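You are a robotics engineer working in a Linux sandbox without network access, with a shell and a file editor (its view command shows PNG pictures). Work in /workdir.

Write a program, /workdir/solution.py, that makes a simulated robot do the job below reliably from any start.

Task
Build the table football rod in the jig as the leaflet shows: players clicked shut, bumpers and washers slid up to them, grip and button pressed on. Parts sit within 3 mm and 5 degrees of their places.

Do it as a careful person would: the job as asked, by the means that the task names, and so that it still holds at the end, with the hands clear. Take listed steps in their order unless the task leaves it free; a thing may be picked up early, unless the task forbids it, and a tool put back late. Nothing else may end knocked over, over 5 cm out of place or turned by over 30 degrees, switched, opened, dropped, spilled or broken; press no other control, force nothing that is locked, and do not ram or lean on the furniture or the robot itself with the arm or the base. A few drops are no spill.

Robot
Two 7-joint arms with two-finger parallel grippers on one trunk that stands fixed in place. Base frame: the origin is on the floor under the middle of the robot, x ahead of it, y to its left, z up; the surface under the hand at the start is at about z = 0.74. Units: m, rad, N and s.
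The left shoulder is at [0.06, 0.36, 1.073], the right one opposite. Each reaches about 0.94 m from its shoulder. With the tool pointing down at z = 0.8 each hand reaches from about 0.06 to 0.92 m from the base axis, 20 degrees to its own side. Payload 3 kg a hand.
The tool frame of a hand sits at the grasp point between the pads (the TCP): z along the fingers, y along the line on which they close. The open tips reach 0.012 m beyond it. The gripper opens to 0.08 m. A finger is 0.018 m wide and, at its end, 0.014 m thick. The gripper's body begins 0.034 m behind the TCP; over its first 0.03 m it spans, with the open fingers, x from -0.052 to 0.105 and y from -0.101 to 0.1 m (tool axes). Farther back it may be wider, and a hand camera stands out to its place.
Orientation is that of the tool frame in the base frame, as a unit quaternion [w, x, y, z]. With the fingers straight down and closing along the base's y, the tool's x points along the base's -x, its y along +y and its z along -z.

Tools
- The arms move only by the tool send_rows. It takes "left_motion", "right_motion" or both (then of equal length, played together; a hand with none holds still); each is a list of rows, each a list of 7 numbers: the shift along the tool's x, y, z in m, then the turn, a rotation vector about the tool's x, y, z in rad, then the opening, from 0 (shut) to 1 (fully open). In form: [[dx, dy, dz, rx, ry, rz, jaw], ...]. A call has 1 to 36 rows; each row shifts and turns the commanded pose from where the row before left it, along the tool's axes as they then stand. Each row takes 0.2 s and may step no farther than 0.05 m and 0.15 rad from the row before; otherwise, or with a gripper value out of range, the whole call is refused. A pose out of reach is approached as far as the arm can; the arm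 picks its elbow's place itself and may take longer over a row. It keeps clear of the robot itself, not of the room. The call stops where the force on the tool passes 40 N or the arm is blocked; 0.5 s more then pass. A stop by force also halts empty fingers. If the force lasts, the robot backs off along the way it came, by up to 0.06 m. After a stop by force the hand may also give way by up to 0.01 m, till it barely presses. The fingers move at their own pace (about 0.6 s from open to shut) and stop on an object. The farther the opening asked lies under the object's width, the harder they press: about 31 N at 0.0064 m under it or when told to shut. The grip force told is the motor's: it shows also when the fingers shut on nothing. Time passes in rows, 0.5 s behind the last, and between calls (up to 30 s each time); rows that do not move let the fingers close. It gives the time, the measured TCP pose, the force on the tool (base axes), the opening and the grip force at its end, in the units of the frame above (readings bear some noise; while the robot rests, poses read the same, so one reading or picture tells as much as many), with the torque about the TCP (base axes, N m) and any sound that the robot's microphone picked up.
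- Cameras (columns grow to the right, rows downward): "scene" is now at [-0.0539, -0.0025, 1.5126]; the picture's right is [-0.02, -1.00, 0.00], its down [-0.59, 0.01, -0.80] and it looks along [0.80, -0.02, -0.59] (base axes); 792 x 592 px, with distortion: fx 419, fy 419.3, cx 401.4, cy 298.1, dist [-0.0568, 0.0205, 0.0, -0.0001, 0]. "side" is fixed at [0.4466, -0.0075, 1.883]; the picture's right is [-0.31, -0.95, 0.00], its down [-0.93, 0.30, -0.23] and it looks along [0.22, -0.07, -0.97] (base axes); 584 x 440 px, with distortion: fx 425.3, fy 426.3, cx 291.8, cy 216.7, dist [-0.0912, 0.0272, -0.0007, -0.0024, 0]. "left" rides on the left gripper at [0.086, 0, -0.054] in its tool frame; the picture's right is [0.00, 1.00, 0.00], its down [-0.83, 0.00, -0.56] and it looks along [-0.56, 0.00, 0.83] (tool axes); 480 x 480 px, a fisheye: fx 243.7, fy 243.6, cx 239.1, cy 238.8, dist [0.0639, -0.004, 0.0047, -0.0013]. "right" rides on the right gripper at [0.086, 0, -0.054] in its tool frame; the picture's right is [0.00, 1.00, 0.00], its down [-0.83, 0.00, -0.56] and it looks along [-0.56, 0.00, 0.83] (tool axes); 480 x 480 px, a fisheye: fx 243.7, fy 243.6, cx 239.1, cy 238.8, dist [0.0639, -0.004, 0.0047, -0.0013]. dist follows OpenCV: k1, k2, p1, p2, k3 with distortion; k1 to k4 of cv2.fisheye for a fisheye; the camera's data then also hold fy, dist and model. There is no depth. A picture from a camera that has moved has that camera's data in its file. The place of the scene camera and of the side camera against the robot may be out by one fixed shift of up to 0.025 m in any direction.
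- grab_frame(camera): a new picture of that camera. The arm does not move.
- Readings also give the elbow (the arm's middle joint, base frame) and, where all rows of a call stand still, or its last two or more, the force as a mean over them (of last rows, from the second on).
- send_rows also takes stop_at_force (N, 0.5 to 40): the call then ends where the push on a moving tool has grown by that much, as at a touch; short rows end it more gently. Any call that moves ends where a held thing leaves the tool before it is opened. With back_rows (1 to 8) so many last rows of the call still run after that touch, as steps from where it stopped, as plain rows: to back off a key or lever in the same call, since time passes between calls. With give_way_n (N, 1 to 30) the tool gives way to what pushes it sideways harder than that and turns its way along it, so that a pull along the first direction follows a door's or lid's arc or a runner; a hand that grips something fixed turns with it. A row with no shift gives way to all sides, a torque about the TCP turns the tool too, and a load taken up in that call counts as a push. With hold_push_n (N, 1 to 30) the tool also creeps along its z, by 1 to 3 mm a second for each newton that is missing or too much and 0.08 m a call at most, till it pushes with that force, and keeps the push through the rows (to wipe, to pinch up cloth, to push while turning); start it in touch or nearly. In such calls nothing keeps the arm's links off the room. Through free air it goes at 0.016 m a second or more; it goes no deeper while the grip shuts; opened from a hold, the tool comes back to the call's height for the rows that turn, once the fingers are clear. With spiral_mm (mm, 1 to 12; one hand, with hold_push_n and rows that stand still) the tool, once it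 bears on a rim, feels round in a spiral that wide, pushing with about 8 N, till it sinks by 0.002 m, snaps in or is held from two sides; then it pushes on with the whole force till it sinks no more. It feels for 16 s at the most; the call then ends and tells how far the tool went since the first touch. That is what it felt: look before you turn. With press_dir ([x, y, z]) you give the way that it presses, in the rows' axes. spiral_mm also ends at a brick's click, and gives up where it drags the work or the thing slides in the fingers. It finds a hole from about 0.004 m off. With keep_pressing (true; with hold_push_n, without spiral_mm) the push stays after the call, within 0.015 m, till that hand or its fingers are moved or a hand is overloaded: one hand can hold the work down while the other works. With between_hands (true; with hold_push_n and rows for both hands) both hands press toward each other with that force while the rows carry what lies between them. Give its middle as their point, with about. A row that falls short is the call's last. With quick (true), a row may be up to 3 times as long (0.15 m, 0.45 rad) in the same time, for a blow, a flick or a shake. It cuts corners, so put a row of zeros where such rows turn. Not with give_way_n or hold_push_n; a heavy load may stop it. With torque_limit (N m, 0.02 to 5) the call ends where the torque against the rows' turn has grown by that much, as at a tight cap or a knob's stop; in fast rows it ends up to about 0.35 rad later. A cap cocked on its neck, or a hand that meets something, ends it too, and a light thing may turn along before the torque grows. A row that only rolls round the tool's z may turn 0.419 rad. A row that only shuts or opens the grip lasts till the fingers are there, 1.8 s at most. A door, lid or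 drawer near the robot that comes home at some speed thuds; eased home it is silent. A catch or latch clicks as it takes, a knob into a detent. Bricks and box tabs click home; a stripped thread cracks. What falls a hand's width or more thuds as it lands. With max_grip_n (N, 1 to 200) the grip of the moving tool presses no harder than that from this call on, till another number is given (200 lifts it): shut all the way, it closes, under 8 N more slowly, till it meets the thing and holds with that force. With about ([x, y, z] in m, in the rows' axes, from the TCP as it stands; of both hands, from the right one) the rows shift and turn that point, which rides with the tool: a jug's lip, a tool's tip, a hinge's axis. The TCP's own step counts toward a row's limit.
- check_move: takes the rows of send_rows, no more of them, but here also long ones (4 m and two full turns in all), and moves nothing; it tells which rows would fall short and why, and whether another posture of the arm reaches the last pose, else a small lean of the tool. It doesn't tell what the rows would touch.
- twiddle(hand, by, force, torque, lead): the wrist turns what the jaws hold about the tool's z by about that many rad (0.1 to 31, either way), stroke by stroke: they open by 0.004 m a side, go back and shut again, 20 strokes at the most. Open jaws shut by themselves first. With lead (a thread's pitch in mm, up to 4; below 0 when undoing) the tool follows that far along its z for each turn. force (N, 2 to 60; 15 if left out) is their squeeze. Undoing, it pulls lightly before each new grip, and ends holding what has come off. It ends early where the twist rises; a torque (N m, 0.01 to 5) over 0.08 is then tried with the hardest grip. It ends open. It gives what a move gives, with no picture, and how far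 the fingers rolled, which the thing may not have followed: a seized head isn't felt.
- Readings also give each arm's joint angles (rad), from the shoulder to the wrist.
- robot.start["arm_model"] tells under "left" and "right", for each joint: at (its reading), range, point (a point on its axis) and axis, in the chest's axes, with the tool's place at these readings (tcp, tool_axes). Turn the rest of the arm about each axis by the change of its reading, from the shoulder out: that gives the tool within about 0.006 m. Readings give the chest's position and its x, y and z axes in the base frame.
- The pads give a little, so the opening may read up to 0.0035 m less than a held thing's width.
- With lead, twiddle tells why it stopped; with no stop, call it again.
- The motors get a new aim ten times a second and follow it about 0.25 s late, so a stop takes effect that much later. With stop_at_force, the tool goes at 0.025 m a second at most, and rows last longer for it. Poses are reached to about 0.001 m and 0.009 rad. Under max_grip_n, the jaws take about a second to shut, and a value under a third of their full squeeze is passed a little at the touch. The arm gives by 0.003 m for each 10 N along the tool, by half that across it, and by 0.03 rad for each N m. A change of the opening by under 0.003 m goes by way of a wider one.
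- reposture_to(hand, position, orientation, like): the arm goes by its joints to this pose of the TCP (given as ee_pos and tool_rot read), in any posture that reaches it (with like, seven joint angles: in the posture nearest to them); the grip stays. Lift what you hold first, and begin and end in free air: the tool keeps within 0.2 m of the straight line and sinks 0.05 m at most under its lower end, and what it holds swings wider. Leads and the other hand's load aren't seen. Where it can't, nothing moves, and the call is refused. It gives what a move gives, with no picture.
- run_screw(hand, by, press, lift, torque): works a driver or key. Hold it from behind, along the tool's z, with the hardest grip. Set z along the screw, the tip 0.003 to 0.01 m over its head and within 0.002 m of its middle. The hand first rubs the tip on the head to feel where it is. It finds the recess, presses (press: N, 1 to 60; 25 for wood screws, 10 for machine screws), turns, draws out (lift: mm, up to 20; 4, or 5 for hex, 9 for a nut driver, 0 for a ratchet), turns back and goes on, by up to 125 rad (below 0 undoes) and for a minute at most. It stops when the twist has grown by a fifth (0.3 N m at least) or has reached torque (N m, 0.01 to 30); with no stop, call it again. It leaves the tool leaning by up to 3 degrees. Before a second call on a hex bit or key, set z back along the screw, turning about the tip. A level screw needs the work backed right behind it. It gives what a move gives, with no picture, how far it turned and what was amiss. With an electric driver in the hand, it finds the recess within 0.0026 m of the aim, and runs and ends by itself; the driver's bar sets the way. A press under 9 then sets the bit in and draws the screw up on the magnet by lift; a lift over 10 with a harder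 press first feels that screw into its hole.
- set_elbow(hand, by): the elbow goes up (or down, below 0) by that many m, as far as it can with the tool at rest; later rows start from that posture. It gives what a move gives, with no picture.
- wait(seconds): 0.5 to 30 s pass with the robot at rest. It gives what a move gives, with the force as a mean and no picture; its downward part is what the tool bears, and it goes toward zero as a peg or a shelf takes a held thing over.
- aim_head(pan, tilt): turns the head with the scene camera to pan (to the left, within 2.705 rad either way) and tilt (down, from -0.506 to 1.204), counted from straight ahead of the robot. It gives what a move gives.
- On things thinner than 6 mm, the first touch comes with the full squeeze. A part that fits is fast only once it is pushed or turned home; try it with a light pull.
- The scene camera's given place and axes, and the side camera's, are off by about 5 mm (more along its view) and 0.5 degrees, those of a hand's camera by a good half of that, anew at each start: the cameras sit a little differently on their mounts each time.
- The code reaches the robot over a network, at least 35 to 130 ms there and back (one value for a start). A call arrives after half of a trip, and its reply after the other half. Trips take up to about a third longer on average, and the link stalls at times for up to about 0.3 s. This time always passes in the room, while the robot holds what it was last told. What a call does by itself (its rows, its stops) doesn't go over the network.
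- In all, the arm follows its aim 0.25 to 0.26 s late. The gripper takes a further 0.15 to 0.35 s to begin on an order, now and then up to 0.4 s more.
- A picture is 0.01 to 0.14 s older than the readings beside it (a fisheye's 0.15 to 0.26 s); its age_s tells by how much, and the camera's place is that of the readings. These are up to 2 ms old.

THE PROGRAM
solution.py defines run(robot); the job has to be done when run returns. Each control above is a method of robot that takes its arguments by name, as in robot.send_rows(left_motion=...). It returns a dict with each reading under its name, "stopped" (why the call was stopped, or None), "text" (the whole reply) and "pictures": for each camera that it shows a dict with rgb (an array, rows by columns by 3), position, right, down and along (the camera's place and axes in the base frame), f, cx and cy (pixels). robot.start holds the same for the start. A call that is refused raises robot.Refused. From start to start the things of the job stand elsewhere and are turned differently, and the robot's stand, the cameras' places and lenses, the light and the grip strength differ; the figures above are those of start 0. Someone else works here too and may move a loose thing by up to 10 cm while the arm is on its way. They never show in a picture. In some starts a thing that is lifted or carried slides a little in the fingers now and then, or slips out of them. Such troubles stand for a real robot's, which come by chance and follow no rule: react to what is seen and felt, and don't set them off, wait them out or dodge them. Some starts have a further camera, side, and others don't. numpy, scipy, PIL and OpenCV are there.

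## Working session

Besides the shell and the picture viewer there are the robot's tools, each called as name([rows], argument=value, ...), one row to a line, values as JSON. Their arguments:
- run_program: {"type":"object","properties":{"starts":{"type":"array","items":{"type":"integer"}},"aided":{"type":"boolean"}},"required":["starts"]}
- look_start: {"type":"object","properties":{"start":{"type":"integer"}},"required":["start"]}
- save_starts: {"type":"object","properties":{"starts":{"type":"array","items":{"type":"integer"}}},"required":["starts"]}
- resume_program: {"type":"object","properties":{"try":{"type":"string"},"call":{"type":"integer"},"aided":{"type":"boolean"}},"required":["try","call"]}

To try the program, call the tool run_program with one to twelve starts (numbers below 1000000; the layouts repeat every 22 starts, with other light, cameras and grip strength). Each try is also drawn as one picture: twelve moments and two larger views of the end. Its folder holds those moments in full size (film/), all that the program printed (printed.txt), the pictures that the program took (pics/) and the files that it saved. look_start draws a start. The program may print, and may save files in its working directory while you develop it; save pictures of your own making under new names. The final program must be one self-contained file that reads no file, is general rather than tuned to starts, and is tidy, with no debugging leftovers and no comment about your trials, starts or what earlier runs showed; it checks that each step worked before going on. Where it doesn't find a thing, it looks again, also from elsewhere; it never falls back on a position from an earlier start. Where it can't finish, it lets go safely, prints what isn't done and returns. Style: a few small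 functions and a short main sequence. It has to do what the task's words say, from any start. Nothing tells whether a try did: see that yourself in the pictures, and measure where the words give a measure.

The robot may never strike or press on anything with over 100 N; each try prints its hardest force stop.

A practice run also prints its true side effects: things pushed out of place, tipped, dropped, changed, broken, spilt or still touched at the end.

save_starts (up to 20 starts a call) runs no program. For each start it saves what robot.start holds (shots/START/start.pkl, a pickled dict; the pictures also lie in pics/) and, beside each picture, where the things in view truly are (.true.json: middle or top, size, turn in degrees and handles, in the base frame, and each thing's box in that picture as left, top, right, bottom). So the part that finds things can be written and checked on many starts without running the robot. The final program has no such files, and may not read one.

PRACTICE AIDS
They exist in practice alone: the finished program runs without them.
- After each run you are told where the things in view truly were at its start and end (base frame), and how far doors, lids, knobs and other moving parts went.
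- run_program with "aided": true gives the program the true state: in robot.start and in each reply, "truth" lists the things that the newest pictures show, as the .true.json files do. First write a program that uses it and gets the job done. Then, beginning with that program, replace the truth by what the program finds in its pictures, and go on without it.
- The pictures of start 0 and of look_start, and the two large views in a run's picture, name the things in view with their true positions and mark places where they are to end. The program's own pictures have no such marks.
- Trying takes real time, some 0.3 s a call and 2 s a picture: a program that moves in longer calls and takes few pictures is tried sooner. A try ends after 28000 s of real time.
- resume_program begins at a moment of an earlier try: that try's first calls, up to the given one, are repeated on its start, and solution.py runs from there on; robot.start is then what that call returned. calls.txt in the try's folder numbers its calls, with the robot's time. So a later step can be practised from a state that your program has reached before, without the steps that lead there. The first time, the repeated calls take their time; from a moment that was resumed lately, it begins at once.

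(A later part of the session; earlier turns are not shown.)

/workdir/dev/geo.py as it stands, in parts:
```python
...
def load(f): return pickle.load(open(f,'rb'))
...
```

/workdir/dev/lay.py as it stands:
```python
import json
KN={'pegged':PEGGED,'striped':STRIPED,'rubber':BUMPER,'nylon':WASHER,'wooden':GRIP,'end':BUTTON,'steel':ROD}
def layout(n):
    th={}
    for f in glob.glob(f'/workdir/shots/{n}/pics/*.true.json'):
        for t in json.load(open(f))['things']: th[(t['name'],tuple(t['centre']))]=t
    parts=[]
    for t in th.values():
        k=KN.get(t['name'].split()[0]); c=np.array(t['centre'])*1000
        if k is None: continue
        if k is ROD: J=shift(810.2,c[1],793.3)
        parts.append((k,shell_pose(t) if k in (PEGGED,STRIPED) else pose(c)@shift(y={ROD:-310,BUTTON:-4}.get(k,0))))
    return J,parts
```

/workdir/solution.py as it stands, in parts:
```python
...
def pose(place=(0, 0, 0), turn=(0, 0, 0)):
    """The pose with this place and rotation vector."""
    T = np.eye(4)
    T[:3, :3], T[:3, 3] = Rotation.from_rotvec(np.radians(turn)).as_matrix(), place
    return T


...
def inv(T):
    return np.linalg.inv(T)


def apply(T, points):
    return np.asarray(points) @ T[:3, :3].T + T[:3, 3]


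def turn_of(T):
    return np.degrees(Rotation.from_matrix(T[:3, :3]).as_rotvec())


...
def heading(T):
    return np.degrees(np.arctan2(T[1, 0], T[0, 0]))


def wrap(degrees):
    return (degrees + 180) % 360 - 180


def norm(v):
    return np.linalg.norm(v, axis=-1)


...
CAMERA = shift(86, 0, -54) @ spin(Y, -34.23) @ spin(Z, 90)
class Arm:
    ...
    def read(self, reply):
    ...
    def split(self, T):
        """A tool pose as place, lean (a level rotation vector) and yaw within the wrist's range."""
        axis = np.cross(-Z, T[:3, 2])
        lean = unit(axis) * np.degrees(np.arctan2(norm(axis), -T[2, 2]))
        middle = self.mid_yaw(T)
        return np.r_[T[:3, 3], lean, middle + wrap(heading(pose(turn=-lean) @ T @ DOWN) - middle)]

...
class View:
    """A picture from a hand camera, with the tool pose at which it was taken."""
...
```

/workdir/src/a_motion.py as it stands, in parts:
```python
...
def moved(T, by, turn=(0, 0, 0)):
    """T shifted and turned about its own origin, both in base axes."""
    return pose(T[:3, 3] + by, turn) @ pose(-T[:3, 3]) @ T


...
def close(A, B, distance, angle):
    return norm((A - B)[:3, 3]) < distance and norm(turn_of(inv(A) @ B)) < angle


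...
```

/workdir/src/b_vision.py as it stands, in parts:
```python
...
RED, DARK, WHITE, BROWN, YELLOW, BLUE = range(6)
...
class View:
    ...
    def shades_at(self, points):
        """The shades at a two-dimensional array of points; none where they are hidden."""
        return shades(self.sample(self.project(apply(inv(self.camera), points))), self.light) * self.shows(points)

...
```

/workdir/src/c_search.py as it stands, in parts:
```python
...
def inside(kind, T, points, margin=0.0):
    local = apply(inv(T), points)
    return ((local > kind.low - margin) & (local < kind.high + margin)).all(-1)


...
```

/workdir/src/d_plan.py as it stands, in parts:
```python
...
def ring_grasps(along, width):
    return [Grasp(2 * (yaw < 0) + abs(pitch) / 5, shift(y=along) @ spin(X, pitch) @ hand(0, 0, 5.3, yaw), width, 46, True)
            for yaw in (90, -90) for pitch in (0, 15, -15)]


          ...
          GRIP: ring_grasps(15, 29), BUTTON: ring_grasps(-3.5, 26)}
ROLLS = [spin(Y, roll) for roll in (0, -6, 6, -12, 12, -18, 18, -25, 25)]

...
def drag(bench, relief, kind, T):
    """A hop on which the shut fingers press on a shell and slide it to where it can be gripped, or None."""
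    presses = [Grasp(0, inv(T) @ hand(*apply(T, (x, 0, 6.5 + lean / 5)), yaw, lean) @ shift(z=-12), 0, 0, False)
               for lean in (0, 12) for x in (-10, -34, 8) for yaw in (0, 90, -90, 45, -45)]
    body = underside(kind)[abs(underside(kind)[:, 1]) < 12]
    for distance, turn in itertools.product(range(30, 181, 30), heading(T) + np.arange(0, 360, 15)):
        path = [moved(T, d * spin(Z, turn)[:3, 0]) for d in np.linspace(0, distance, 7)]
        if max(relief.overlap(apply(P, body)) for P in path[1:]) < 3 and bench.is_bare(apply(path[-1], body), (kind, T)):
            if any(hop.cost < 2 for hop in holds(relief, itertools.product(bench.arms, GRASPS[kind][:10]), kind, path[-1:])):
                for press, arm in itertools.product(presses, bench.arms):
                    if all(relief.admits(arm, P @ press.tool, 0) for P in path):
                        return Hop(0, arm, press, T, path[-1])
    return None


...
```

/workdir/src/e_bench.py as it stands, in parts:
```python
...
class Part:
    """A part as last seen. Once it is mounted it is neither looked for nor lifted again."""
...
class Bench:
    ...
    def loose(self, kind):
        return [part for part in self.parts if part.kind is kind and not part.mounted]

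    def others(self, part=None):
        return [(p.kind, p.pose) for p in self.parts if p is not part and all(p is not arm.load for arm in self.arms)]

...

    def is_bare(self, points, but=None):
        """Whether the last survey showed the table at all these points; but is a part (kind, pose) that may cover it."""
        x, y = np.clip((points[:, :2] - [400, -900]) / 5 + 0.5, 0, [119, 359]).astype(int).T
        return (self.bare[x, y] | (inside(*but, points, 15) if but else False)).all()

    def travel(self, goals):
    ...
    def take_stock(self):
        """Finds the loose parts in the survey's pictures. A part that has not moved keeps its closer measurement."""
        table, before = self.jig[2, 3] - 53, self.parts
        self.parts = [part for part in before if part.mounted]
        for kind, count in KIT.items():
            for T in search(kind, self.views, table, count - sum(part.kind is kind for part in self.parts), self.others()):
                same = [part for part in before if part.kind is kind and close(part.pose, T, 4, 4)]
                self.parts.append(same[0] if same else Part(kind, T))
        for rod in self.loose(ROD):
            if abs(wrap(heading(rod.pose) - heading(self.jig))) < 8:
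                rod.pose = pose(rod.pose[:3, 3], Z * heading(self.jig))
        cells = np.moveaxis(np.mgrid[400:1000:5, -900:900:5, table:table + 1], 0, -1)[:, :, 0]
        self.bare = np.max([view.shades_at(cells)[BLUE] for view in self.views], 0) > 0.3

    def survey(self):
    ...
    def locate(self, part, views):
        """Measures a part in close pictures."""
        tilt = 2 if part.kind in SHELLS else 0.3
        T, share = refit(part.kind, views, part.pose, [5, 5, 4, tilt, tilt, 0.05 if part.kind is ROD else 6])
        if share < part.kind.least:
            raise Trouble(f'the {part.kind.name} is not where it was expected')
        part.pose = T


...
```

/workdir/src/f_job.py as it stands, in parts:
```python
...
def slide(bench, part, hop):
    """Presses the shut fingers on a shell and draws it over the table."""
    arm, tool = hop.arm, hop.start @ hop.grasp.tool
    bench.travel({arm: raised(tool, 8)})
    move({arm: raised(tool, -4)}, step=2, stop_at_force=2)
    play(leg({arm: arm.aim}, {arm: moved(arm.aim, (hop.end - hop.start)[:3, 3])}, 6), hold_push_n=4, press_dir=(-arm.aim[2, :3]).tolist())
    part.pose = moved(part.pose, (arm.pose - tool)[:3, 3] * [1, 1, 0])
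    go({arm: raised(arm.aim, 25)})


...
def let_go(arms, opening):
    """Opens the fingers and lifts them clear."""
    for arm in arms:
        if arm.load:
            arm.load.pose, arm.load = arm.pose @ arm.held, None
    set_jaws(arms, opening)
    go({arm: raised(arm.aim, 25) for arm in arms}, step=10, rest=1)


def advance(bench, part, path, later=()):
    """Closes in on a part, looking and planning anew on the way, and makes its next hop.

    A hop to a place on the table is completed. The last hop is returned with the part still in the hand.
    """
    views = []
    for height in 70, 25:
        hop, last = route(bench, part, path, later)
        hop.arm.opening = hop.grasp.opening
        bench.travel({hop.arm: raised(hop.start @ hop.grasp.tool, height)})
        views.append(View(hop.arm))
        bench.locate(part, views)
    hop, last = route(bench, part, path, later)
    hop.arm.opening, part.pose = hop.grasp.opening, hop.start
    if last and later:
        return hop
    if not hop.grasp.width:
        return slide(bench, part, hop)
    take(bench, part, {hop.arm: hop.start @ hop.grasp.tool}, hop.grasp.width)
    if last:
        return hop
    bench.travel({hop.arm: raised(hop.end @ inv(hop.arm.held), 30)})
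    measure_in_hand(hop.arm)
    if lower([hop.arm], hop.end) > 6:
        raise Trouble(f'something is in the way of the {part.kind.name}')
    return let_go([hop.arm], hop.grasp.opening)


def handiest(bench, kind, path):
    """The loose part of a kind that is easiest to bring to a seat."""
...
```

```bash
cd /workdir; sed -i 's/for pitch in (0, 15, -15)\]/for pitch in (0, 7, -7)]/; s/for roll in (0, -6, 6, -12, 12, -18, 18, -25, 25)/for roll in (0, -5, 5, -9, 9, -14, 14, -20, 20)/' src/d_plan.py
cat > dev/log.py <<'EOF'

# ---- debug layer (not part of the final program)
import pickle, time as _time
np.set_printoptions(precision=1, suppress=True, linewidth=200)
DBG = False
_views, _log, _calls, _t0 = [0], open('log.txt', 'w'), [0], _time.time()
def vec(T): return np.r_[T[:3, 3], turn_of(T)]
def log(*a): print(*a, file=_log, flush=True)
_print = print
def print(*a, **k):
    _print(*a, **k)
    if 'file' not in k: log('##', *a)
_view_init = View.__init__
class _Cam:
    def __init__(self, robot): self.robot = robot
    def grab_frame(self, camera):
        self.reply = self.robot.grab_frame(camera=camera); return self.reply
_truth = [None]
def _logged_view(self, arm):
    robot = arm.robot; arm.robot = cam = _Cam(robot)
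    _view_init(self, arm); arm.robot = robot; _calls[0] += 1
    pic = dict(cam.reply['pictures'][arm.name])
    for k in (arm.name + '_ee_pos', arm.name + '_tool_rot', arm.name + '_width'): pic[k] = arm.reply[k]
    pic['truth'], pic['hand'], pic['mount'], pic['held'] = cam.reply.get('truth'), arm.name, arm.mount, arm.held
    self.name, self.truth = f'v{_views[0]:03d}', pic['truth']; _views[0] += 1
    pic['rgb'] = cv2.imencode('.png', np.asarray(pic['rgb']))[1]
    pickle.dump(pic, open(self.name + '.pkl', 'wb'))
View.__init__ = _logged_view
_play = play
def play(paths, **o):
    cut = _play(paths, **o); _calls[0] += (len(next(iter(paths.values()))) + 35) // 36
    for a in paths:
        heard = a.reply['text'].partition('heard:')[2].split('\n')[0]
        if cut or o or heard:
            log(f'   c{_calls[0]} t{a.reply["time_s"]:.0f}', a.name[0], a.pose[:3, 3], f'w{a.width:.1f} F', a.force, {k[:6]: v for k, v in o.items() if k != 'press_dir'}, (cut or '')[:230], heard[:60])
    return cut
def _err(kind, T, view):
    if not view.truth: return ''
    c = apply(T, (kind.low + kind.high) / 2); m = [t for t in view.truth if kind.name.split()[0] in t['name']]
    if not m: return 'no truth'
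    m = min(m, key=lambda t: norm(np.array(t['centre']) * 1000 - c)); e = c - np.array(m['centre']) * 1000; e[2] += 2.5 * (kind is PEGGED)
    return f'err {e} ' + (f'{wrap(heading(T) - m["yaw"] - 90):.1f}' if kind in SHELLS else '') + f' tilt {m.get("tilt")}'
_refit, _search, _in_search = refit, search, [0]
def refit(kind, views, guess, slack, axes=np.eye(3)):
    T, q = _refit(kind, views, guess, slack, axes)
    if not _in_search[0]:
        log('  fit', kind.name[:6], [v.name for v in views], f'q{q:.2f}', T[:3, 3], 'd', np.r_[(T - guess)[:3, 3] @ axes, turn_of(T @ inv(guess)) @ axes], _err(kind, T, views[-1]))
        pickle.dump((kind.name, [v.name for v in views], guess, slack, axes, T, q), open('fits.pkl', 'ab'))
    return T, q
def search(kind, views, table, count, known=()):
    _in_search[0] = 1; F = _search(kind, views, table, count, known); _in_search[0] = 0
    if count: log('  search', kind.name[:6], views[0].name, len(views), len(F), '/', count, *[np.r_[T[:3, 3], heading(T)].round() for T in F])
    return F
_route, _last = route, [None]
def route(bench, part, path, later=()):
    hop, last = _route(bench, part, path, later); _last[0] = hop, last; return hop, last
def _wrap(name, before=None, after=None):
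    f = globals()[name]
    def g(*a, **k):
        if before: before(*a, **k)
        r = f(*a, **k)
        if after: after(r, *a, **k)
        return r
    globals()[name] = g
def _hop(*a):
    if _last[0]:
        h, last = _last[0]; log('  hop', h.arm.name, 'last' if last else 'via', f'cost {h.cost:.1f} open {h.grasp.opening}', h.arm.split(h.start @ h.grasp.tool).round(), '->', h.arm.split(h.end @ h.grasp.tool).round())
_wrap('take', _hop); _wrap('slide', _hop)
_wrap('lower', None, lambda r, *a: log(f'  gap {r:.1f}'))
_wrap('persist', lambda b, what, *a: log(f'== {what} (call {_calls[0]}, real {_time.time() - _t0:.0f}s)'))
_wrap('leaflet', lambda b: (log('jig', vec(b.jig), *[vec(inv(CAMERA) @ a.mount) for a in b.arms]), pickle.dump((b.jig, {a.name: a.mount for a in b.arms}), open('cal.pkl', 'wb'))))
EOF
cat > dev/build.sh <<'EOF'
#!/bin/sh
cd /workdir; cat src/[a-z]_*.py dev/log.py > solution.py; python3 -m pyflakes solution.py 2>/dev/null; python3 -c "import ast;ast.parse(open('solution.py').read())"
EOF
chmod +x dev/build.sh; dev/build.sh; cd dev; python3 t10.py 0 2 7 9 12 14 16 17 20 21
```

```text
0 R2|l5>645,120,0 R1|L3|st:r3>725,-440,45|rod[20, 25]|R0|R0|r13>565,-240,-90 L2|R0|L3|R0|L3|R0|R1 4
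2 R4|l6>645,120,0 R1|l7>785,160,0 L3|st:rD0>837,-432,90|st:r6>745,-480,0|rod[20, 25]|R0|R2|R6|R0|L3|R0|L3|R0|R1 3
7 l7>625,120,0 R0|l6>625,160,45 R0|l20>745,120,0 L4|rod[20, 29]|R0|R0|r11>725,-480,0 R3|R0|L4|R0|L3|R0|R2 4
9 l8>565,240,90 R2|L2|L0|st:r10>565,-120,-90|rod[25, 20]|R1|L1|r7>585,-200,-90 L0|R2|L0|R1|L0|R0|R0 3
12 l8>645,120,0 R0|l9>645,120,0 R1|l19>785,160,0 L3|rod[20, 25]|R0|R0|R4|R0|L3|R0|L3|R0|R1 3
14 R2|l4>665,120,45 R0|l18>785,120,0 L4|st:r8>585,-400,90|rod[20, 29]|R0|R0|R3|R0|L4|R0|L3|R0|R2 3
16 R4|l5>665,120,45 R0|L6|st:r8>705,-520,0|rod[20, 29]|R0|R0|R5|R0|L4|R0|L3|R0|R2 3
17 l10>565,240,90 R2|L4|l8>765,360,0 L0|st:r11>585,-240,-90|rod[25, 20]|R1|L2|r7>585,-200,-90 L0|R2|L0|R1|L0|R0|R0 4
20 R0|l5>645,120,0 R1|L3|st:r28>745,-560,45|st:r6>705,-400,0|rod[20, 25]|R0|R0|R4|R0|L3|R0|L3|R0|R1 3
21 R0|l5>645,120,0 R1|L3|st:rD0>687,-372,95|rod[20, 25]|R0|R0|r12>785,-520,0 R4|R0|L3|R0|L3|R0|R1 3
```

run_program(starts=[1], aided=true)

```text
start 1: the program ran to its end; ended at 281 s after 135 calls; force stops 0; side effects: none; picture: runs/015_start1/film.png
truly, at the start (base frame, m): steel rod middle [0.905, -0.13, 0.777], turned 90.0 degrees; pegged player shell middle [0.624, 0.179, 0.749], turned -34.0 degrees; pegged player shell middle [0.841, 0.239, 0.749], turned 170.0 degrees; pegged player shell middle [0.646, 0.299, 0.749], turned -73.0 degrees; rubber bumper middle [0.639, 0.005, 0.763], turned 0.0 degrees; nylon washer middle [0.641, 0.056, 0.763], turned -180.0 degrees; rubber bumper middle [0.639, -0.265, 0.763], turned 0.0 degrees; nylon washer middle [0.642, -0.316, 0.763], turned -180.0 degrees; striped player shell middle [0.58, -0.186, 0.746], turned -178.0 degrees; striped player shell middle [0.854, -0.471,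 0.746], turned -109.0 degrees; striped player shell middle [0.709, -0.524, 0.746], turned -115.0 degrees; wooden grip middle [0.641, -0.1, 0.762], turned 180.0 degrees; end button middle [0.641, -0.199, 0.761], turned 134.0 degrees
truly, at the end (base frame, m): steel rod middle [0.905, -0.13, 0.777], turned 90.0 degrees; pegged player shell middle [0.788, -0.3, 0.789], turned -90.0 degrees; pegged player shell middle [0.841, 0.239, 0.749], turned 170.0 degrees; pegged player shell middle [0.788, -0.13, 0.789], turned -90.0 degrees; rubber bumper middle [0.639, 0.005, 0.763], turned 0.0 degrees; nylon washer middle [0.641, 0.056, 0.763], turned -180.0 degrees; rubber bumper middle [0.639, -0.265, 0.763], turned 0.0 degrees; nylon washer middle [0.642, -0.316, 0.763], turned -180.0 degrees; striped player shell middle [0.58, -0.186, 0.746], turned -178.0 degrees; striped player shell middle [0.854, -0.471, 0.746], turned -109.0 degrees; striped player shell middle [0.709, -0.524, 0.746], turned -115.0 degrees; wooden grip middle [0.641, -0.1, 0.762], turned 180.0 degrees; end button middle [0.641, -0.199, 0.761], turned 134.0 degrees; floor fan vanes middle [0.45, 0.764, 0.99], turned to 0.0 degrees (shut 0.0, open 180.0)
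truly, parts that move: floor fan vanes turns from 0 (shut) to 180 (open) degrees: 0 at the start, 0 to 0 on the way, 0 at the end
left pegged shell: there is no room to handle the pegged shell
left pegged shell: there is no room to handle the pegged shell
left pegged shell: there is no room to handle the pegged shell
left pegged shell: there is no room to handle the pegged shell
left pegged shell: there is no room to handle the pegged shell
left pegged shell: there is no room to handle the pegged shell
Not done: left pegged shell, room for the rod, rod, right striped shell, middle striped shell, left striped shell, right bumper, left bumper, right washer, left washer, grip, button
```

```bash
cd /workdir; head -48 runs/015_start1/log.txt | cut -c1-230
```

```text
  search jig v000 4 1 / 1 [ 809. -130.  796.    0.]
  search pegged v000 4 3 / 3 [ 839.  217.  744. -100.] [668. 306. 745.  17.] [637. 198. 746.  56.]
  search stripe v000 4 3 / 3 [ 730. -534.  745.  -25.] [ 582. -209.  745.  -88.] [ 876. -479.  746.  -19.]
  search rod v000 4 1 / 1 [ 905. -441.  776.    0.]
  search grip v000 4 1 / 1 [ 642. -101.  762.   -0.]
  search bumper v000 4 2 / 2 [ 639. -265.  761.    0.] [639.   6. 761.  -1.]
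  search washer v000 4 2 / 2 [642.  56. 762.   2.] [ 642. -315.  761.    2.]
  search button v000 4 1 / 1 [ 642. -203.  761.    0.]
jig [ 810.3 -129.7  793.    -0.     0.    -0. ] [ 0.1 -0.7  3.3 -0.1  0.1  0. ] [-2.1  2.2 -2.6 -0.2  0.3  0. ]
== right pegged shell (call 28, real 73s)
  fit pegged ['v014'] q1.00 [636.8 198.2 746.1] d [-0.5  0.2  0.5  0.7  0.4 -0.2] err [-0.   0.1 -0.5] 0.2 tilt 0
  fit pegged ['v014', 'v015'] q1.00 [636.7 198.2 746.1] d [-0.  -0.1  0.  -0.3 -0.2  0.1] err [-0.   0.  -0.5] 0.3 tilt 0
  hop right last cost 2.1 open 50 [630. 188. 753.   0.   0.  -0.  56.] -> [ 798. -300.  793.   -0.    0.    0.   -0.]
   c38 t85 r [630.7 188.3 753.5] w50.0 F [-0.5  0.  -1.1] {'stop_a': 6}  
   c40 t89 r [631.3 188.4 777.4] w33.4 F [ 0.4 -0.3  0.1] {'stop_a': 10}  
  fit pegged ['v016'] q0.82 [ 810.7 -301.1  816. ] d [-0.  -0.1 -0.3  0.2 -0.2 -0.1] err [-0.3 -0.2 -0.6] 0.1 tilt 1
   c47 t100 r [ 799.2 -299.4  793.7] w33.4 F [ 0.2  0.  -0.5] {'stop_a': 5} stopped in row 9 (right hand): the force on the tool changed by as much as was asked; the commanded pose now lies on the row's line, as far along as the t
  gap -0.0
  fit pegged ['v017', 'v018'] q0.89 [ 810.8 -299.6  786.2] d [ 0.5  0.2 -0.4  0.9  0.  -0.1] err [-0.2  0.5 -0.3] -0.1 tilt 0
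== middle pegged shell (call 52, real 119s)
  fit pegged ['v019'] q0.97 [668.4 305.5 746.4] d [-0.  -0.4  1.4 -0.1 -0.1 -0.2] err [ 0.4 -0.2 -0.1] -0.1 tilt 0
  fit pegged ['v019', 'v020'] q0.94 [668.7 305.6 746.3] d [ 0.3  0.  -0.1 -0.2 -0.3  0. ] err [ 0.7 -0.2 -0.3] -0.0 tilt 0
  hop right via cost 28.5 open 38 [589. 281. 756.   7. -23.   0.  17.] -> [ 585. -443.  756.   24.   -0.    0.   90.]
   c61 t120 r [590.4 281.7 754.9] w38.2 F [-0.7 -1.8  2. ] {'stop_a': 6}  
   c63 t124 r [590.7 281.3 779.6] w21.3 F [0.  0.4 0.4] {'stop_a': 10}  
  fit pegged ['v021'] q0.85 [ 583.9 -362.1  774.1] d [ 2.  -0.2 -1.  -0.4  0.3  0.8] err [-0.3 -2.1 -0.3] -0.5 tilt 1
   c70 t136 r [ 585.5 -441.1  755. ] w21.3 F [ 0.  -0.5  0.9] {'stop_a': 5} stopped in row 9 (right hand): the force on the tool changed by as much as was asked; the commanded pose now lies on the row's line, as far along as the t
  gap 0.4
  fit pegged ['v022'] q1.00 [ 584.3 -360.   746.2] d [-0.2  1.6 -0.8 -0.5 -0.1  0.3] err [-0.4  0.  -0.3] -0.2 tilt 0
  fit pegged ['v022', 'v023'] q1.00 [ 584.5 -360.   746.3] d [ 0.1 -0.1  0.1 -0.  -0.3  0. ] err [-0.2 -0.  -0.2] -0.2 tilt 0
  hop right last cost 0.6 open 50 [ 585. -372.  753.   -0.   -0.    0.   91.] -> [ 798. -130.  793.   -0.    0.    0.   -0.]
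   c81 t151 r [ 584.9 -370.9  755.4] w50.1 F [ 0.6 -0.2  0.2] {'stop_a': 6}  
   c83 t155 r [ 584.1 -371.   779.9] w33.3 F [-0.6 -0.1  0.7] {'stop_a': 10}  
  fit pegged ['v024'] q0.84 [ 810.2 -129.2  818. ] d [-0.1 -0.2  0.  -0.1 -0.5  0.1] err [ 0.2 -0.1 -0.7] -0.2 tilt 0
   c87 t163 r [ 799.1 -130.4  795.8] w33.3 F [1.1 0.5 0. ] {'stop_a': 5} stopped in row 8 (right hand): the force on the tool changed by as much as was asked; the commanded pose now lies on the row's line, as far along as the tool
  gap -0.1
  fit pegged ['v025', 'v026'] q0.87 [ 810.4 -130.4  786.5] d [ 0.1 -0.7 -0.1  0.9  0.5 -0.3] err [-0.6 -0.2  0.2] -0.3 tilt 0
== left pegged shell (call 92, real 184s)
## left pegged shell: there is no room to handle the pegged shell
  search pegged v027 4 1 / 1 [ 838.  218.  745. -100.]
  search stripe v027 4 3 / 3 [ 730. -534.  745.  -25.] [ 581. -209.  745.  -88.] [ 876. -478.  745.  -19.]
  search rod v027 4 1 / 1 [ 906. -440.  775.   -0.]
  search grip v027 4 1 / 1 [ 642. -101.  761.   -1.]
  search bumper v027 4 2 / 2 [ 639. -265.  762.    0.] [639.   6. 760.  -0.]
  search washer v027 4 2 / 2 [ 642. -316.  762.    1.] [642.  57. 761.   2.]
  search button v027 4 1 / 1 [ 641. -203.  761.   -3.]
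## left pegged shell: there is no room to handle the pegged shell
  search pegged v031 4 1 / 1 [838. 217. 745. -99.]
```

```bash
cd /workdir; python3 - <<'EOF'
e=open('src/e_bench.py').read()
e=e.replace('''    def is_bare(self, points, but=None):
        """Whether the last survey showed the table at all these points; but is a part (kind, pose) that may cover it."""
        x, y = np.clip((points[:, :2] - [400, -900]) / 5 + 0.5, 0, [119, 359]).astype(int).T
        return (self.bare[x, y] | (inside(*but, points, 15) if but else False)).all()
''','''    def is_bare(self, points):
        """Whether the last survey showed the table, or a shell lying on it, at all these points."""
        x, y = np.clip((points[:, :2] - [400, -900]) / 5 + 0.5, 0, [119, 359]).astype(int).T
        return self.bare[x, y].all()

    def rested(self, kind, T):
        """A measured pose, made exact where the part plainly lies flat on the table or along the jig."""
        if kind is ROD and abs(wrap(heading(T) - heading(self.jig))) < 8:
            return pose(T[:3, 3], Z * heading(self.jig))
        level = pose((*T[:2, 3], self.jig[2, 3] - 46.5), Z * heading(T))
        return level if kind in SHELLS and close(T, level, 3.5, 3) else T
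''')
e=e.replace('''Part(kind, T))
        for rod in self.loose(ROD):
            if abs(wrap(heading(rod.pose) - heading(self.jig))) < 8:
                rod.pose = pose(rod.pose[:3, 3], Z * heading(self.jig))
''','''Part(kind, self.rested(kind, T)))
''')
e=e.replace('''        self.bare = np.max([view.shades_at(cells)[BLUE] for view in self.views], 0) > 0.3
''','''        self.bare = np.any([view.shades_at(cells)[BLUE] > 0.3 for view in self.views]
                           + [inside(kind, T, cells, 15) for kind, T in self.others() if kind in SHELLS], 0)
''')
e=e.replace("        part.pose = T\n","        part.pose = self.rested(part.kind, T)\n")
open('src/e_bench.py','w').write(e)
d=open('src/d_plan.py').read()
d=d.replace("bench.is_bare(apply(path[-1], body), (kind, T))","bench.is_bare(apply(path[-1], body))")
open('src/d_plan.py','w').write(d)
f=open('src/f_job.py').read()
f=f.replace("arm.load.pose, arm.load = arm.pose @ arm.held, None","arm.load.pose, arm.load = arm.pose @ arm.held, None")
f=f.replace('''    return let_go([hop.arm], hop.grasp.opening)
''','''    let_go([hop.arm], hop.grasp.opening)
    part.pose = bench.rested(part.kind, part.pose)
    return None
''')
f=f.replace("    part.pose = moved(part.pose, (arm.pose - tool)[:3, 3] * [1, 1, 0])","    part.pose = moved(part.pose, (arm.pose - tool)[:3, 3] * [1, 1, 0])")
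open('src/f_job.py','w').write(f)
l=open('dev/log.py').read()
l=l.replace("(cut or '')[:230]","('STOP' if 'as much as was asked' in cut else cut[:260]) if cut else ''")
open('dev/log.py','w').write(l)
EOF
dev/build.sh
```

```text
(no output)
```

run_program(starts=[1,21,7], aided=true)

```text
start 1: the program ran to its end; ended at 559 s after 292 calls; force stops 0; side effects: none; picture: runs/016_start1/film.png
truly, at the start (base frame, m): steel rod middle [0.905, -0.13, 0.777], turned 90.0 degrees; pegged player shell middle [0.624, 0.179, 0.749], turned -34.0 degrees; pegged player shell middle [0.841, 0.239, 0.749], turned 170.0 degrees; pegged player shell middle [0.646, 0.299, 0.749], turned -73.0 degrees; rubber bumper middle [0.639, 0.005, 0.763], turned 0.0 degrees; nylon washer middle [0.641, 0.056, 0.763], turned -180.0 degrees; rubber bumper middle [0.639, -0.265, 0.763], turned 0.0 degrees; nylon washer middle [0.642, -0.316, 0.763], turned -180.0 degrees; striped player shell middle [0.58, -0.186, 0.746], turned -178.0 degrees; striped player shell middle [0.854, -0.471, 0.746], turned -109.0 degrees; striped player shell middle [0.709, -0.524, 0.746], turned -115.0 degrees; wooden grip middle [0.641, -0.1, 0.762], turned 180.0 degrees; end button middle [0.641, -0.199, 0.761], turned 134.0 degrees
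truly, at the end (base frame, m): steel rod middle [0.905, -0.126, 0.777], turned -178.0 degrees; pegged player shell middle [0.788, -0.3, 0.789], turned -90.0 degrees; pegged player shell middle [0.788, 0.041, 0.789], turned -90.0 degrees; pegged player shell middle [0.788, -0.129, 0.789], turned -90.0 degrees; rubber bumper middle [0.639, 0.005, 0.763], turned 0.0 degrees; nylon washer middle [0.641, 0.056, 0.763], turned -180.0 degrees; rubber bumper middle [0.639, -0.265, 0.763], turned 0.0 degrees; nylon washer middle [0.642, -0.316, 0.763], turned -180.0 degrees; striped player shell middle [0.58, -0.186, 0.746], turned -178.0 degrees; striped player shell middle [0.722, -0.44, 0.747], turned -90.0 degrees; striped player shell middle [0.709, -0.524, 0.746], turned -115.0 degrees; wooden grip middle [0.641, -0.1, 0.762], turned 180.0 degrees; end button middle [0.641, -0.199, 0.761], turned 135.0 degrees; floor fan vanes middle [0.45, 0.764, 0.99], turned to 0.0 degrees (shut 0.0, open 180.0)
truly, parts that move: floor fan vanes turns from 0 (shut) to 180 (open) degrees: 0 at the start, 0 to 0 on the way, 0 at the end
rod: the pegs have not found the holes in the rod
rod: the pegs have not found the holes in the rod
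rod: the pegs have not found the holes in the rod
rod: the pegs have not found the holes in the rod
rod: the pegs have not found the holes in the rod
rod: stopped in row 2 (left hand): the force on the tool changed by as much as was asked; the commanded pose now lies on the row's line, as far along as the tool got
Not done: rod, right striped shell, middle striped shell, left striped shell, right bumper, left bumper, right washer, left washer, grip, button

start 21: the program ran to its end; ended at 540 s after 285 calls; force stops 0; side effects: none; picture: runs/016_start21/film.png
truly, at the start (base frame, m): steel rod middle [0.905, -0.13, 0.777], turned 90.0 degrees; pegged player shell middle [0.643, 0.121, 0.749], turned 109.0 degrees; pegged player shell middle [0.698, 0.221, 0.749], turned 105.0 degrees; pegged player shell middle [0.705, 0.331, 0.749], turned -52.0 degrees; rubber bumper middle [0.639, 0.005, 0.763], turned 0.0 degrees; nylon washer middle [0.641, 0.056, 0.763], turned -180.0 degrees; rubber bumper middle [0.639, -0.265, 0.763], turned 0.0 degrees; nylon washer middle [0.641, -0.316, 0.763], turned -180.0 degrees; striped player shell middle [0.681, -0.305, 0.746], turned 5.0 degrees; striped player shell middle [0.826, -0.548, 0.746], turned 22.0 degrees; striped player shell middle [0.652, -0.532, 0.746], turned 42.0 degrees; wooden grip middle [0.641, -0.1, 0.762], turned 180.0 degrees; end button middle [0.641, -0.199, 0.761], turned 134.0 degrees
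truly, at the end (base frame, m): steel rod middle [0.905, -0.124, 0.777], turned -2.0 degrees; pegged player shell middle [0.788, -0.299, 0.789], turned -90.0 degrees; pegged player shell middle [0.788, -0.129, 0.789], turned -90.0 degrees; pegged player shell middle [0.788, 0.041, 0.789], turned -90.0 degrees; rubber bumper middle [0.639, 0.005, 0.763], turned 0.0 degrees; nylon washer middle [0.641, 0.056, 0.763], turned 180.0 degrees; rubber bumper middle [0.639, -0.265, 0.763], turned 0.0 degrees; nylon washer middle [0.641, -0.316, 0.763], turned 180.0 degrees; striped player shell middle [0.688, -0.392, 0.747], turned 5.0 degrees; striped player shell middle [0.826, -0.548, 0.746], turned 22.0 degrees; striped player shell middle [0.652, -0.532, 0.746], turned 42.0 degrees; wooden grip middle [0.641, -0.1, 0.762], turned 180.0 degrees; end button middle [0.641, -0.199, 0.761], turned 135.0 degrees; floor fan vanes middle [0.45, 0.763, 0.99], turned to 0.0 degrees (shut 0.0, open 180.0)
truly, parts that move: floor fan vanes turns from 0 (shut) to 180 (open) degrees: 0 at the start, 0 to 0 on the way, 0 at the end
rod: the pegs have not found the holes in the rod
rod: the pegs have not found the holes in the rod
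rod: the pegs have not found the holes in the rod
rod: the pegs have not found the holes in the rod
rod: the pegs have not found the holes in the rod
rod: the pegs have not found the holes in the rod
Not done: rod, right striped shell, middle striped shell, left striped shell, right bumper, left bumper, right washer, left washer, grip, button

start 7: the program ran to its end; ended at 587 s after 306 calls; force stops 0; side effects: none; picture: runs/016_start7/film.png
truly, at the start (base frame, m): steel rod middle [0.905, -0.18, 0.777], turned 90.0 degrees; pegged player shell middle [0.706, 0.077, 0.749], turned -67.0 degrees; pegged player shell middle [0.729, 0.199, 0.749], turned -91.0 degrees; pegged player shell middle [0.682, 0.312, 0.749], turned -11.0 degrees; rubber bumper middle [0.639, -0.045, 0.763], turned 0.0 degrees; nylon washer middle [0.641, 0.006, 0.763], turned -180.0 degrees; rubber bumper middle [0.639, -0.315, 0.763], turned 0.0 degrees; nylon washer middle [0.642, -0.366, 0.763], turned -180.0 degrees; striped player shell middle [0.738, -0.544, 0.746], turned 80.0 degrees; striped player shell middle [0.609, -0.481, 0.746], turned 162.0 degrees; striped player shell middle [0.745, -0.643, 0.746], turned 84.0 degrees; wooden grip middle [0.641, -0.15, 0.762], turned 180.0 degrees; end button middle [0.641, -0.249, 0.761], turned 134.0 degrees
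truly, at the end (base frame, m): steel rod middle [0.905, -0.175, 0.777], turned -85.0 degrees; pegged player shell middle [0.788, -0.009, 0.789], turned -89.0 degrees; pegged player shell middle [0.788, -0.349, 0.789], turned -90.0 degrees; pegged player shell middle [0.788, -0.18, 0.789], turned -90.0 degrees; rubber bumper middle [0.639, -0.045, 0.763], turned 0.0 degrees; nylon washer middle [0.641, 0.006, 0.763], turned -180.0 degrees; rubber bumper middle [0.639, -0.315, 0.763], turned 0.0 degrees; nylon washer middle [0.642, -0.366, 0.763], turned -180.0 degrees; striped player shell middle [0.738, -0.544, 0.746], turned 80.0 degrees; striped player shell middle [0.609, -0.481, 0.746], turned 162.0 degrees; striped player shell middle [0.745, -0.643, 0.746], turned 84.0 degrees; wooden grip middle [0.641, -0.15, 0.762], turned 180.0 degrees; end button middle [0.641, -0.249, 0.761], turned 134.0 degrees; floor fan vanes middle [0.45, 0.714, 0.99], turned to 0.0 degrees (shut 0.0, open 180.0)
truly, parts that move: floor fan vanes turns from 0 (shut) to 180 (open) degrees: 0 at the start, 0 to 0 on the way, 0 at the end
rod: the pegs have not found the holes in the rod
rod: the pegs have not found the holes in the rod
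rod: the pegs have not found the holes in the rod
rod: the fingers met something on the way to the rod
rod: the pegs have not found the holes in the rod
rod: the pegs have not found the holes in the rod
Not done: rod, right striped shell, middle striped shell, left striped shell, right bumper, left bumper, right washer, left washer, grip, button
```

```bash
cd /workdir; ls; ls runs | tail -5; wc -l src/*.py; cat runs/016_start1/log.txt | tail -80
```

```text
dev
pics
runs
shots
solution.py
src
start0
truth.py
014_start9
015_start1
016_start1
016_start21
016_start7
  191 src/a_motion.py
  228 src/b_vision.py
  114 src/c_search.py
  150 src/d_plan.py
  114 src/e_bench.py
  289 src/f_job.py
 1086 total
## rod: the pegs have not found the holes in the rod
   c184 t332 r [ 903.  -411.9  782.6] w13.3 F [ 2.6  2.7 -1.8] {'stop_a': 5} STOP 
   c184 t332 l [904.3 191.2 779.7] w13.5 F [-0.9 -2.3 -1.8] {'stop_a': 5} STOP 
  search stripe v045 4 3 / 3 [ 730. -534.  745.  -25.] [ 745. -440.  746.    0.] [ 581. -209.  746.  -88.]
  search rod v045 4 1 / 1 [ 906. -440.  775.    0.]
  search grip v045 4 1 / 1 [ 642. -101.  762.   -1.]
  search bumper v045 4 2 / 2 [ 639. -265.  762. -180.] [639.   5. 761.   0.]
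  search washer v045 4 2 / 2 [ 642. -315.  762.    1.] [641.  56. 762.  -1.]
  search button v045 4 1 / 1 [ 641. -203.  761.   -2.]
  fit rod ['v049'] q0.96 [ 904.8 -440.   777.9] d [-0.5 -1.3  0.7 -0.1 -0.  -0. ] err [-0.3 -1.   0.5]  tilt 90
  fit rod ['v049', 'v050'] q0.96 [ 904.8 -439.8  777.4] d [-0.   0.2 -0.5  0.1  0.  -0. ] err [-0.3 -0.8  0.7]  tilt 90
  hop right last cost 0.0 open 50 [ 725. -440.  754.    0.   -0.    0.    0.] -> [ 791. -130.  807.    0.    0.   -0.    0.]
   c201 t370 r [ 904.7 -415.9  779.8] w30.5 F [0.5 0.2 0. ] {'stop_a': 6}  
   c201 t370 l [903.7 188.1 779.1] w30.6 F [-1.2 -0.3  0.8] {'stop_a': 6}  
   c203 t375 r [ 904.2 -415.6  803.8] w13.5 F [-0.1 -0.1 -0.9] {'stop_a': 10}  
   c203 t375 l [903.1 188.7 803.3] w13.7 F [-0.6 -0.1 -1.3] {'stop_a': 10}  
  fit rod ['v051'] q0.88 [ 808.5 -440.2  818. ] d [ 1.  -0.6 -0.4 -0.   0.6 -0.1] err [ 1.1 -2.3 -1.9]  tilt 90
   c210 t383 r [ 811.  -414.9  807.5] w13.4 F [-0.8  0.6 -0.4] {'stop_a': 6} STOP 
   c210 t383 l [809.8 189.4 807.3] w13.7 F [-0.3 -0.1  0.7] {'stop_a': 6} STOP 
  gap 11.9
## rod: the pegs have not found the holes in the rod
   c212 t388 r [ 903.7 -414.4  780.7] w13.4 F [ 6.1 -0.6 -4. ] {'stop_a': 5} STOP 
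   c212 t388 l [904.1 190.1 779.5] w13.7 F [-1.   0.  -0.7] {'stop_a': 5} STOP 
  search stripe v052 4 3 / 3 [ 730. -534.  745.  -25.] [ 745. -441.  746.    0.] [ 581. -209.  746.  -88.]
  search rod v052 4 1 / 1 [ 904. -439.  777.    1.]
  search grip v052 4 1 / 1 [ 643. -101.  763.    0.]
  search bumper v052 4 2 / 2 [ 639. -265.  762.   -0.] [639.   5. 762.   0.]
  search washer v052 4 2 / 2 [ 642. -316.  762.    2.] [642.  56. 762.  -1.]
  search button v052 4 1 / 1 [ 641. -204.  761.   -2.]
  fit rod ['v056'] q0.94 [ 904.3 -438.4  778. ] d [-0.4  1.4  0.7 -0.1 -0.  -0. ] err [-0.8 -1.4  0.4]  tilt 90
  fit rod ['v056', 'v057'] q0.97 [ 904.5 -438.2  777.5] d [ 0.1  0.2 -0.6 -0.1 -0.  -0. ] err [-0.6 -1.2  0.1]  tilt 90
  hop right last cost 0.0 open 50 [ 725. -440.  754.    0.   -0.    0.    0.] -> [ 791. -130.  807.    0.    0.   -0.    0.]
   c229 t426 r [ 903.7 -411.9  779.2] w30.5 F [ 0.4 -0.2  0.1] {'stop_a': 6}  
   c229 t426 l [905.  189.9 777.4] w30.4 F [-0.2  0.2  0. ] {'stop_a': 6}  
   c231 t430 r [ 903.1 -411.5  804.5] w13.7 F [ 0.3  3.1 -1.5] {'stop_a': 10}  
   c231 t430 l [903.7 189.8 802.7] w13.7 F [ 0.8 -2.6 -1.5] {'stop_a': 10}  
  fit rod ['v058'] q0.87 [ 809.  -440.1  819.9] d [ 1.2  0.  -0.6  0.   0.8 -0. ] err [ 1.4 -1.2 -2.7]  tilt 90
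   c238 t438 r [ 810.7 -412.   807.2] w13.7 F [-0.1 -1.   1.3] {'stop_a': 6} STOP 
   c238 t438 l [810.9 189.4 805.5] w13.8 F [-0.7  0.4  1.2] {'stop_a': 6} STOP 
  gap 14.1
## rod: the pegs have not found the holes in the rod
   c240 t443 r [ 904.  -411.9  779.7] w13.6 F [-0.6  1.1 -1.1] {'stop_a': 5} STOP 
   c240 t443 l [905.3 189.8 779.9] w13.8 F [-1.3 -1.8 -1. ] {'stop_a': 5} STOP 
  search stripe v059 4 3 / 3 [ 730. -534.  745.  -25.] [ 745. -440.  745.    0.] [ 581. -209.  746.  -88.]
  search rod v059 4 1 / 1 [ 904. -438.  777.    0.]
  search grip v059 4 1 / 1 [ 642. -101.  763.    0.]
  search bumper v059 4 2 / 2 [ 639. -265.  762.   -0.] [639.   5. 762. 178.]
  search washer v059 4 2 / 2 [ 642. -315.  762.    2.] [641.  56. 762.  -3.]
  search button v059 4 1 / 1 [ 641. -203.  761.    1.]
  fit rod ['v063'] q0.94 [ 904.6 -438.3  777.9] d [ 0.1 -0.1  0.4 -0.1  0.   0. ] err [-0.5 -1.3  0.3]  tilt 90
  fit rod ['v063', 'v064'] q0.96 [ 904.6 -438.2  777.6] d [ 0.   0.1 -0.3 -0.   0.  -0. ] err [-0.5 -1.2  0.6]  tilt 90
  hop right last cost 0.0 open 50 [ 725. -440.  754.    0.   -0.    0.    0.] -> [ 791. -130.  807.    0.    0.   -0.    0.]
   c257 t486 r [ 903.5 -413.5  780.3] w30.5 F [ 0.4  0.4 -0.1] {'stop_a': 6}  
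   c257 t486 l [903.9 191.  781. ] w29.7 F [ 0.7  0.1 -0.6] {'stop_a': 6}  
   c259 t490 r [ 903.4 -412.8  805.3] w13.6 F [-0.1 -1.6 -3.3] {'stop_a': 10}  
   c259 t490 l [903.6 191.6 804.3] w13.2 F [-0.1  0.6 -0.8] {'stop_a': 10}  
  fit rod ['v065'] q0.87 [ 810.4 -439.7  819.9] d [ 1.   0.  -0.7 -0.   0.6 -0.2] err [ 1.1 -1.8 -2.1]  tilt 90
   c266 t498 r [ 808.7 -414.5  808. ] w13.6 F [-0.1 -0.1  0.5] {'stop_a': 6} STOP 
   c266 t498 l [809.8 190.1 808.5] w13.2 F [-1.4  1.6  0.1] {'stop_a': 6} STOP 
  gap 11.9
## rod: the pegs have not found the holes in the rod
   c268 t504 r [ 903.6 -411.8  780.4] w13.6 F [ 0.5 -0.9 -2. ] {'stop_a': 5} STOP 
   c268 t504 l [904.  192.7 780.7] w13.2 F [-0.7  1.1 -0.7] {'stop_a': 5} STOP 
  search stripe v066 4 3 / 3 [ 730. -534.  745.  -25.] [ 745. -440.  746.    0.] [ 581. -209.  746.  -88.]
  search rod v066 4 1 / 1 [ 904. -436.  777.    0.]
  search grip v066 4 1 / 1 [ 643. -101.  763.   -1.]
  search bumper v066 4 2 / 2 [ 639. -265.  762.    0.] [639.   5. 762.   0.]
  search washer v066 4 2 / 2 [ 642. -315.  762.    1.] [642.  56. 763.  -2.]
  search button v066 4 1 / 1 [ 641. -203.  761.   -4.]
  fit rod ['v070'] q0.96 [ 904.3 -436.6  778. ] d [-0.3  1.6  0.4 -0.1 -0.  -0. ] err [-0.8 -0.6  0.6]  tilt 90
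  fit rod ['v070', 'v071'] q0.97 [ 904.4 -436.5  777.4] d [ 0.1  0.1 -0.6  0.   0.  -0. ] err [-0.7 -0.5  0.7]  tilt 90
  hop right last cost 0.0 open 50 [ 725. -440.  754.    0.   -0.    0.    0.] -> [ 791. -130.  807.    0.    0.   -0.    0.]
   c285 t541 r [ 903.5 -411.6  780.6] w30.3 F [ 0.6 -0.6  0.4] {'stop_a': 6}  
   c285 t541 l [903.1 193.1 779. ] w30.4 F [-0.1  0.2  0.5] {'stop_a': 6}  
   c287 t545 r [ 903.3 -411.5  780.7] w13.7 F [ 0.6  0.9 -1. ] {'stop_a': 10} STOP 
   c287 t545 l [903.2 193.3 779.5] w13.4 F [ 4.8 -1.3 -0.1] {'stop_a': 10} STOP 
## rod: stopped in row 2 (left hand): the force on the tool changed by as much as was asked; the commanded pose now lies on the row's line, as far along as the tool got
   c289 t549 r [ 903.7 -411.6  780.8] w13.7 F [ 0.7  0.  -0.5] {'stop_a': 5} STOP 
   c289 t549 l [903.5 192.8 779.4] w13.4 F [-1.4 -0.2 -0.2] {'stop_a': 5} STOP 
## Not done: rod, right striped shell, middle striped shell, left striped shell, right bumper, left bumper, right washer, left washer, grip, button
```

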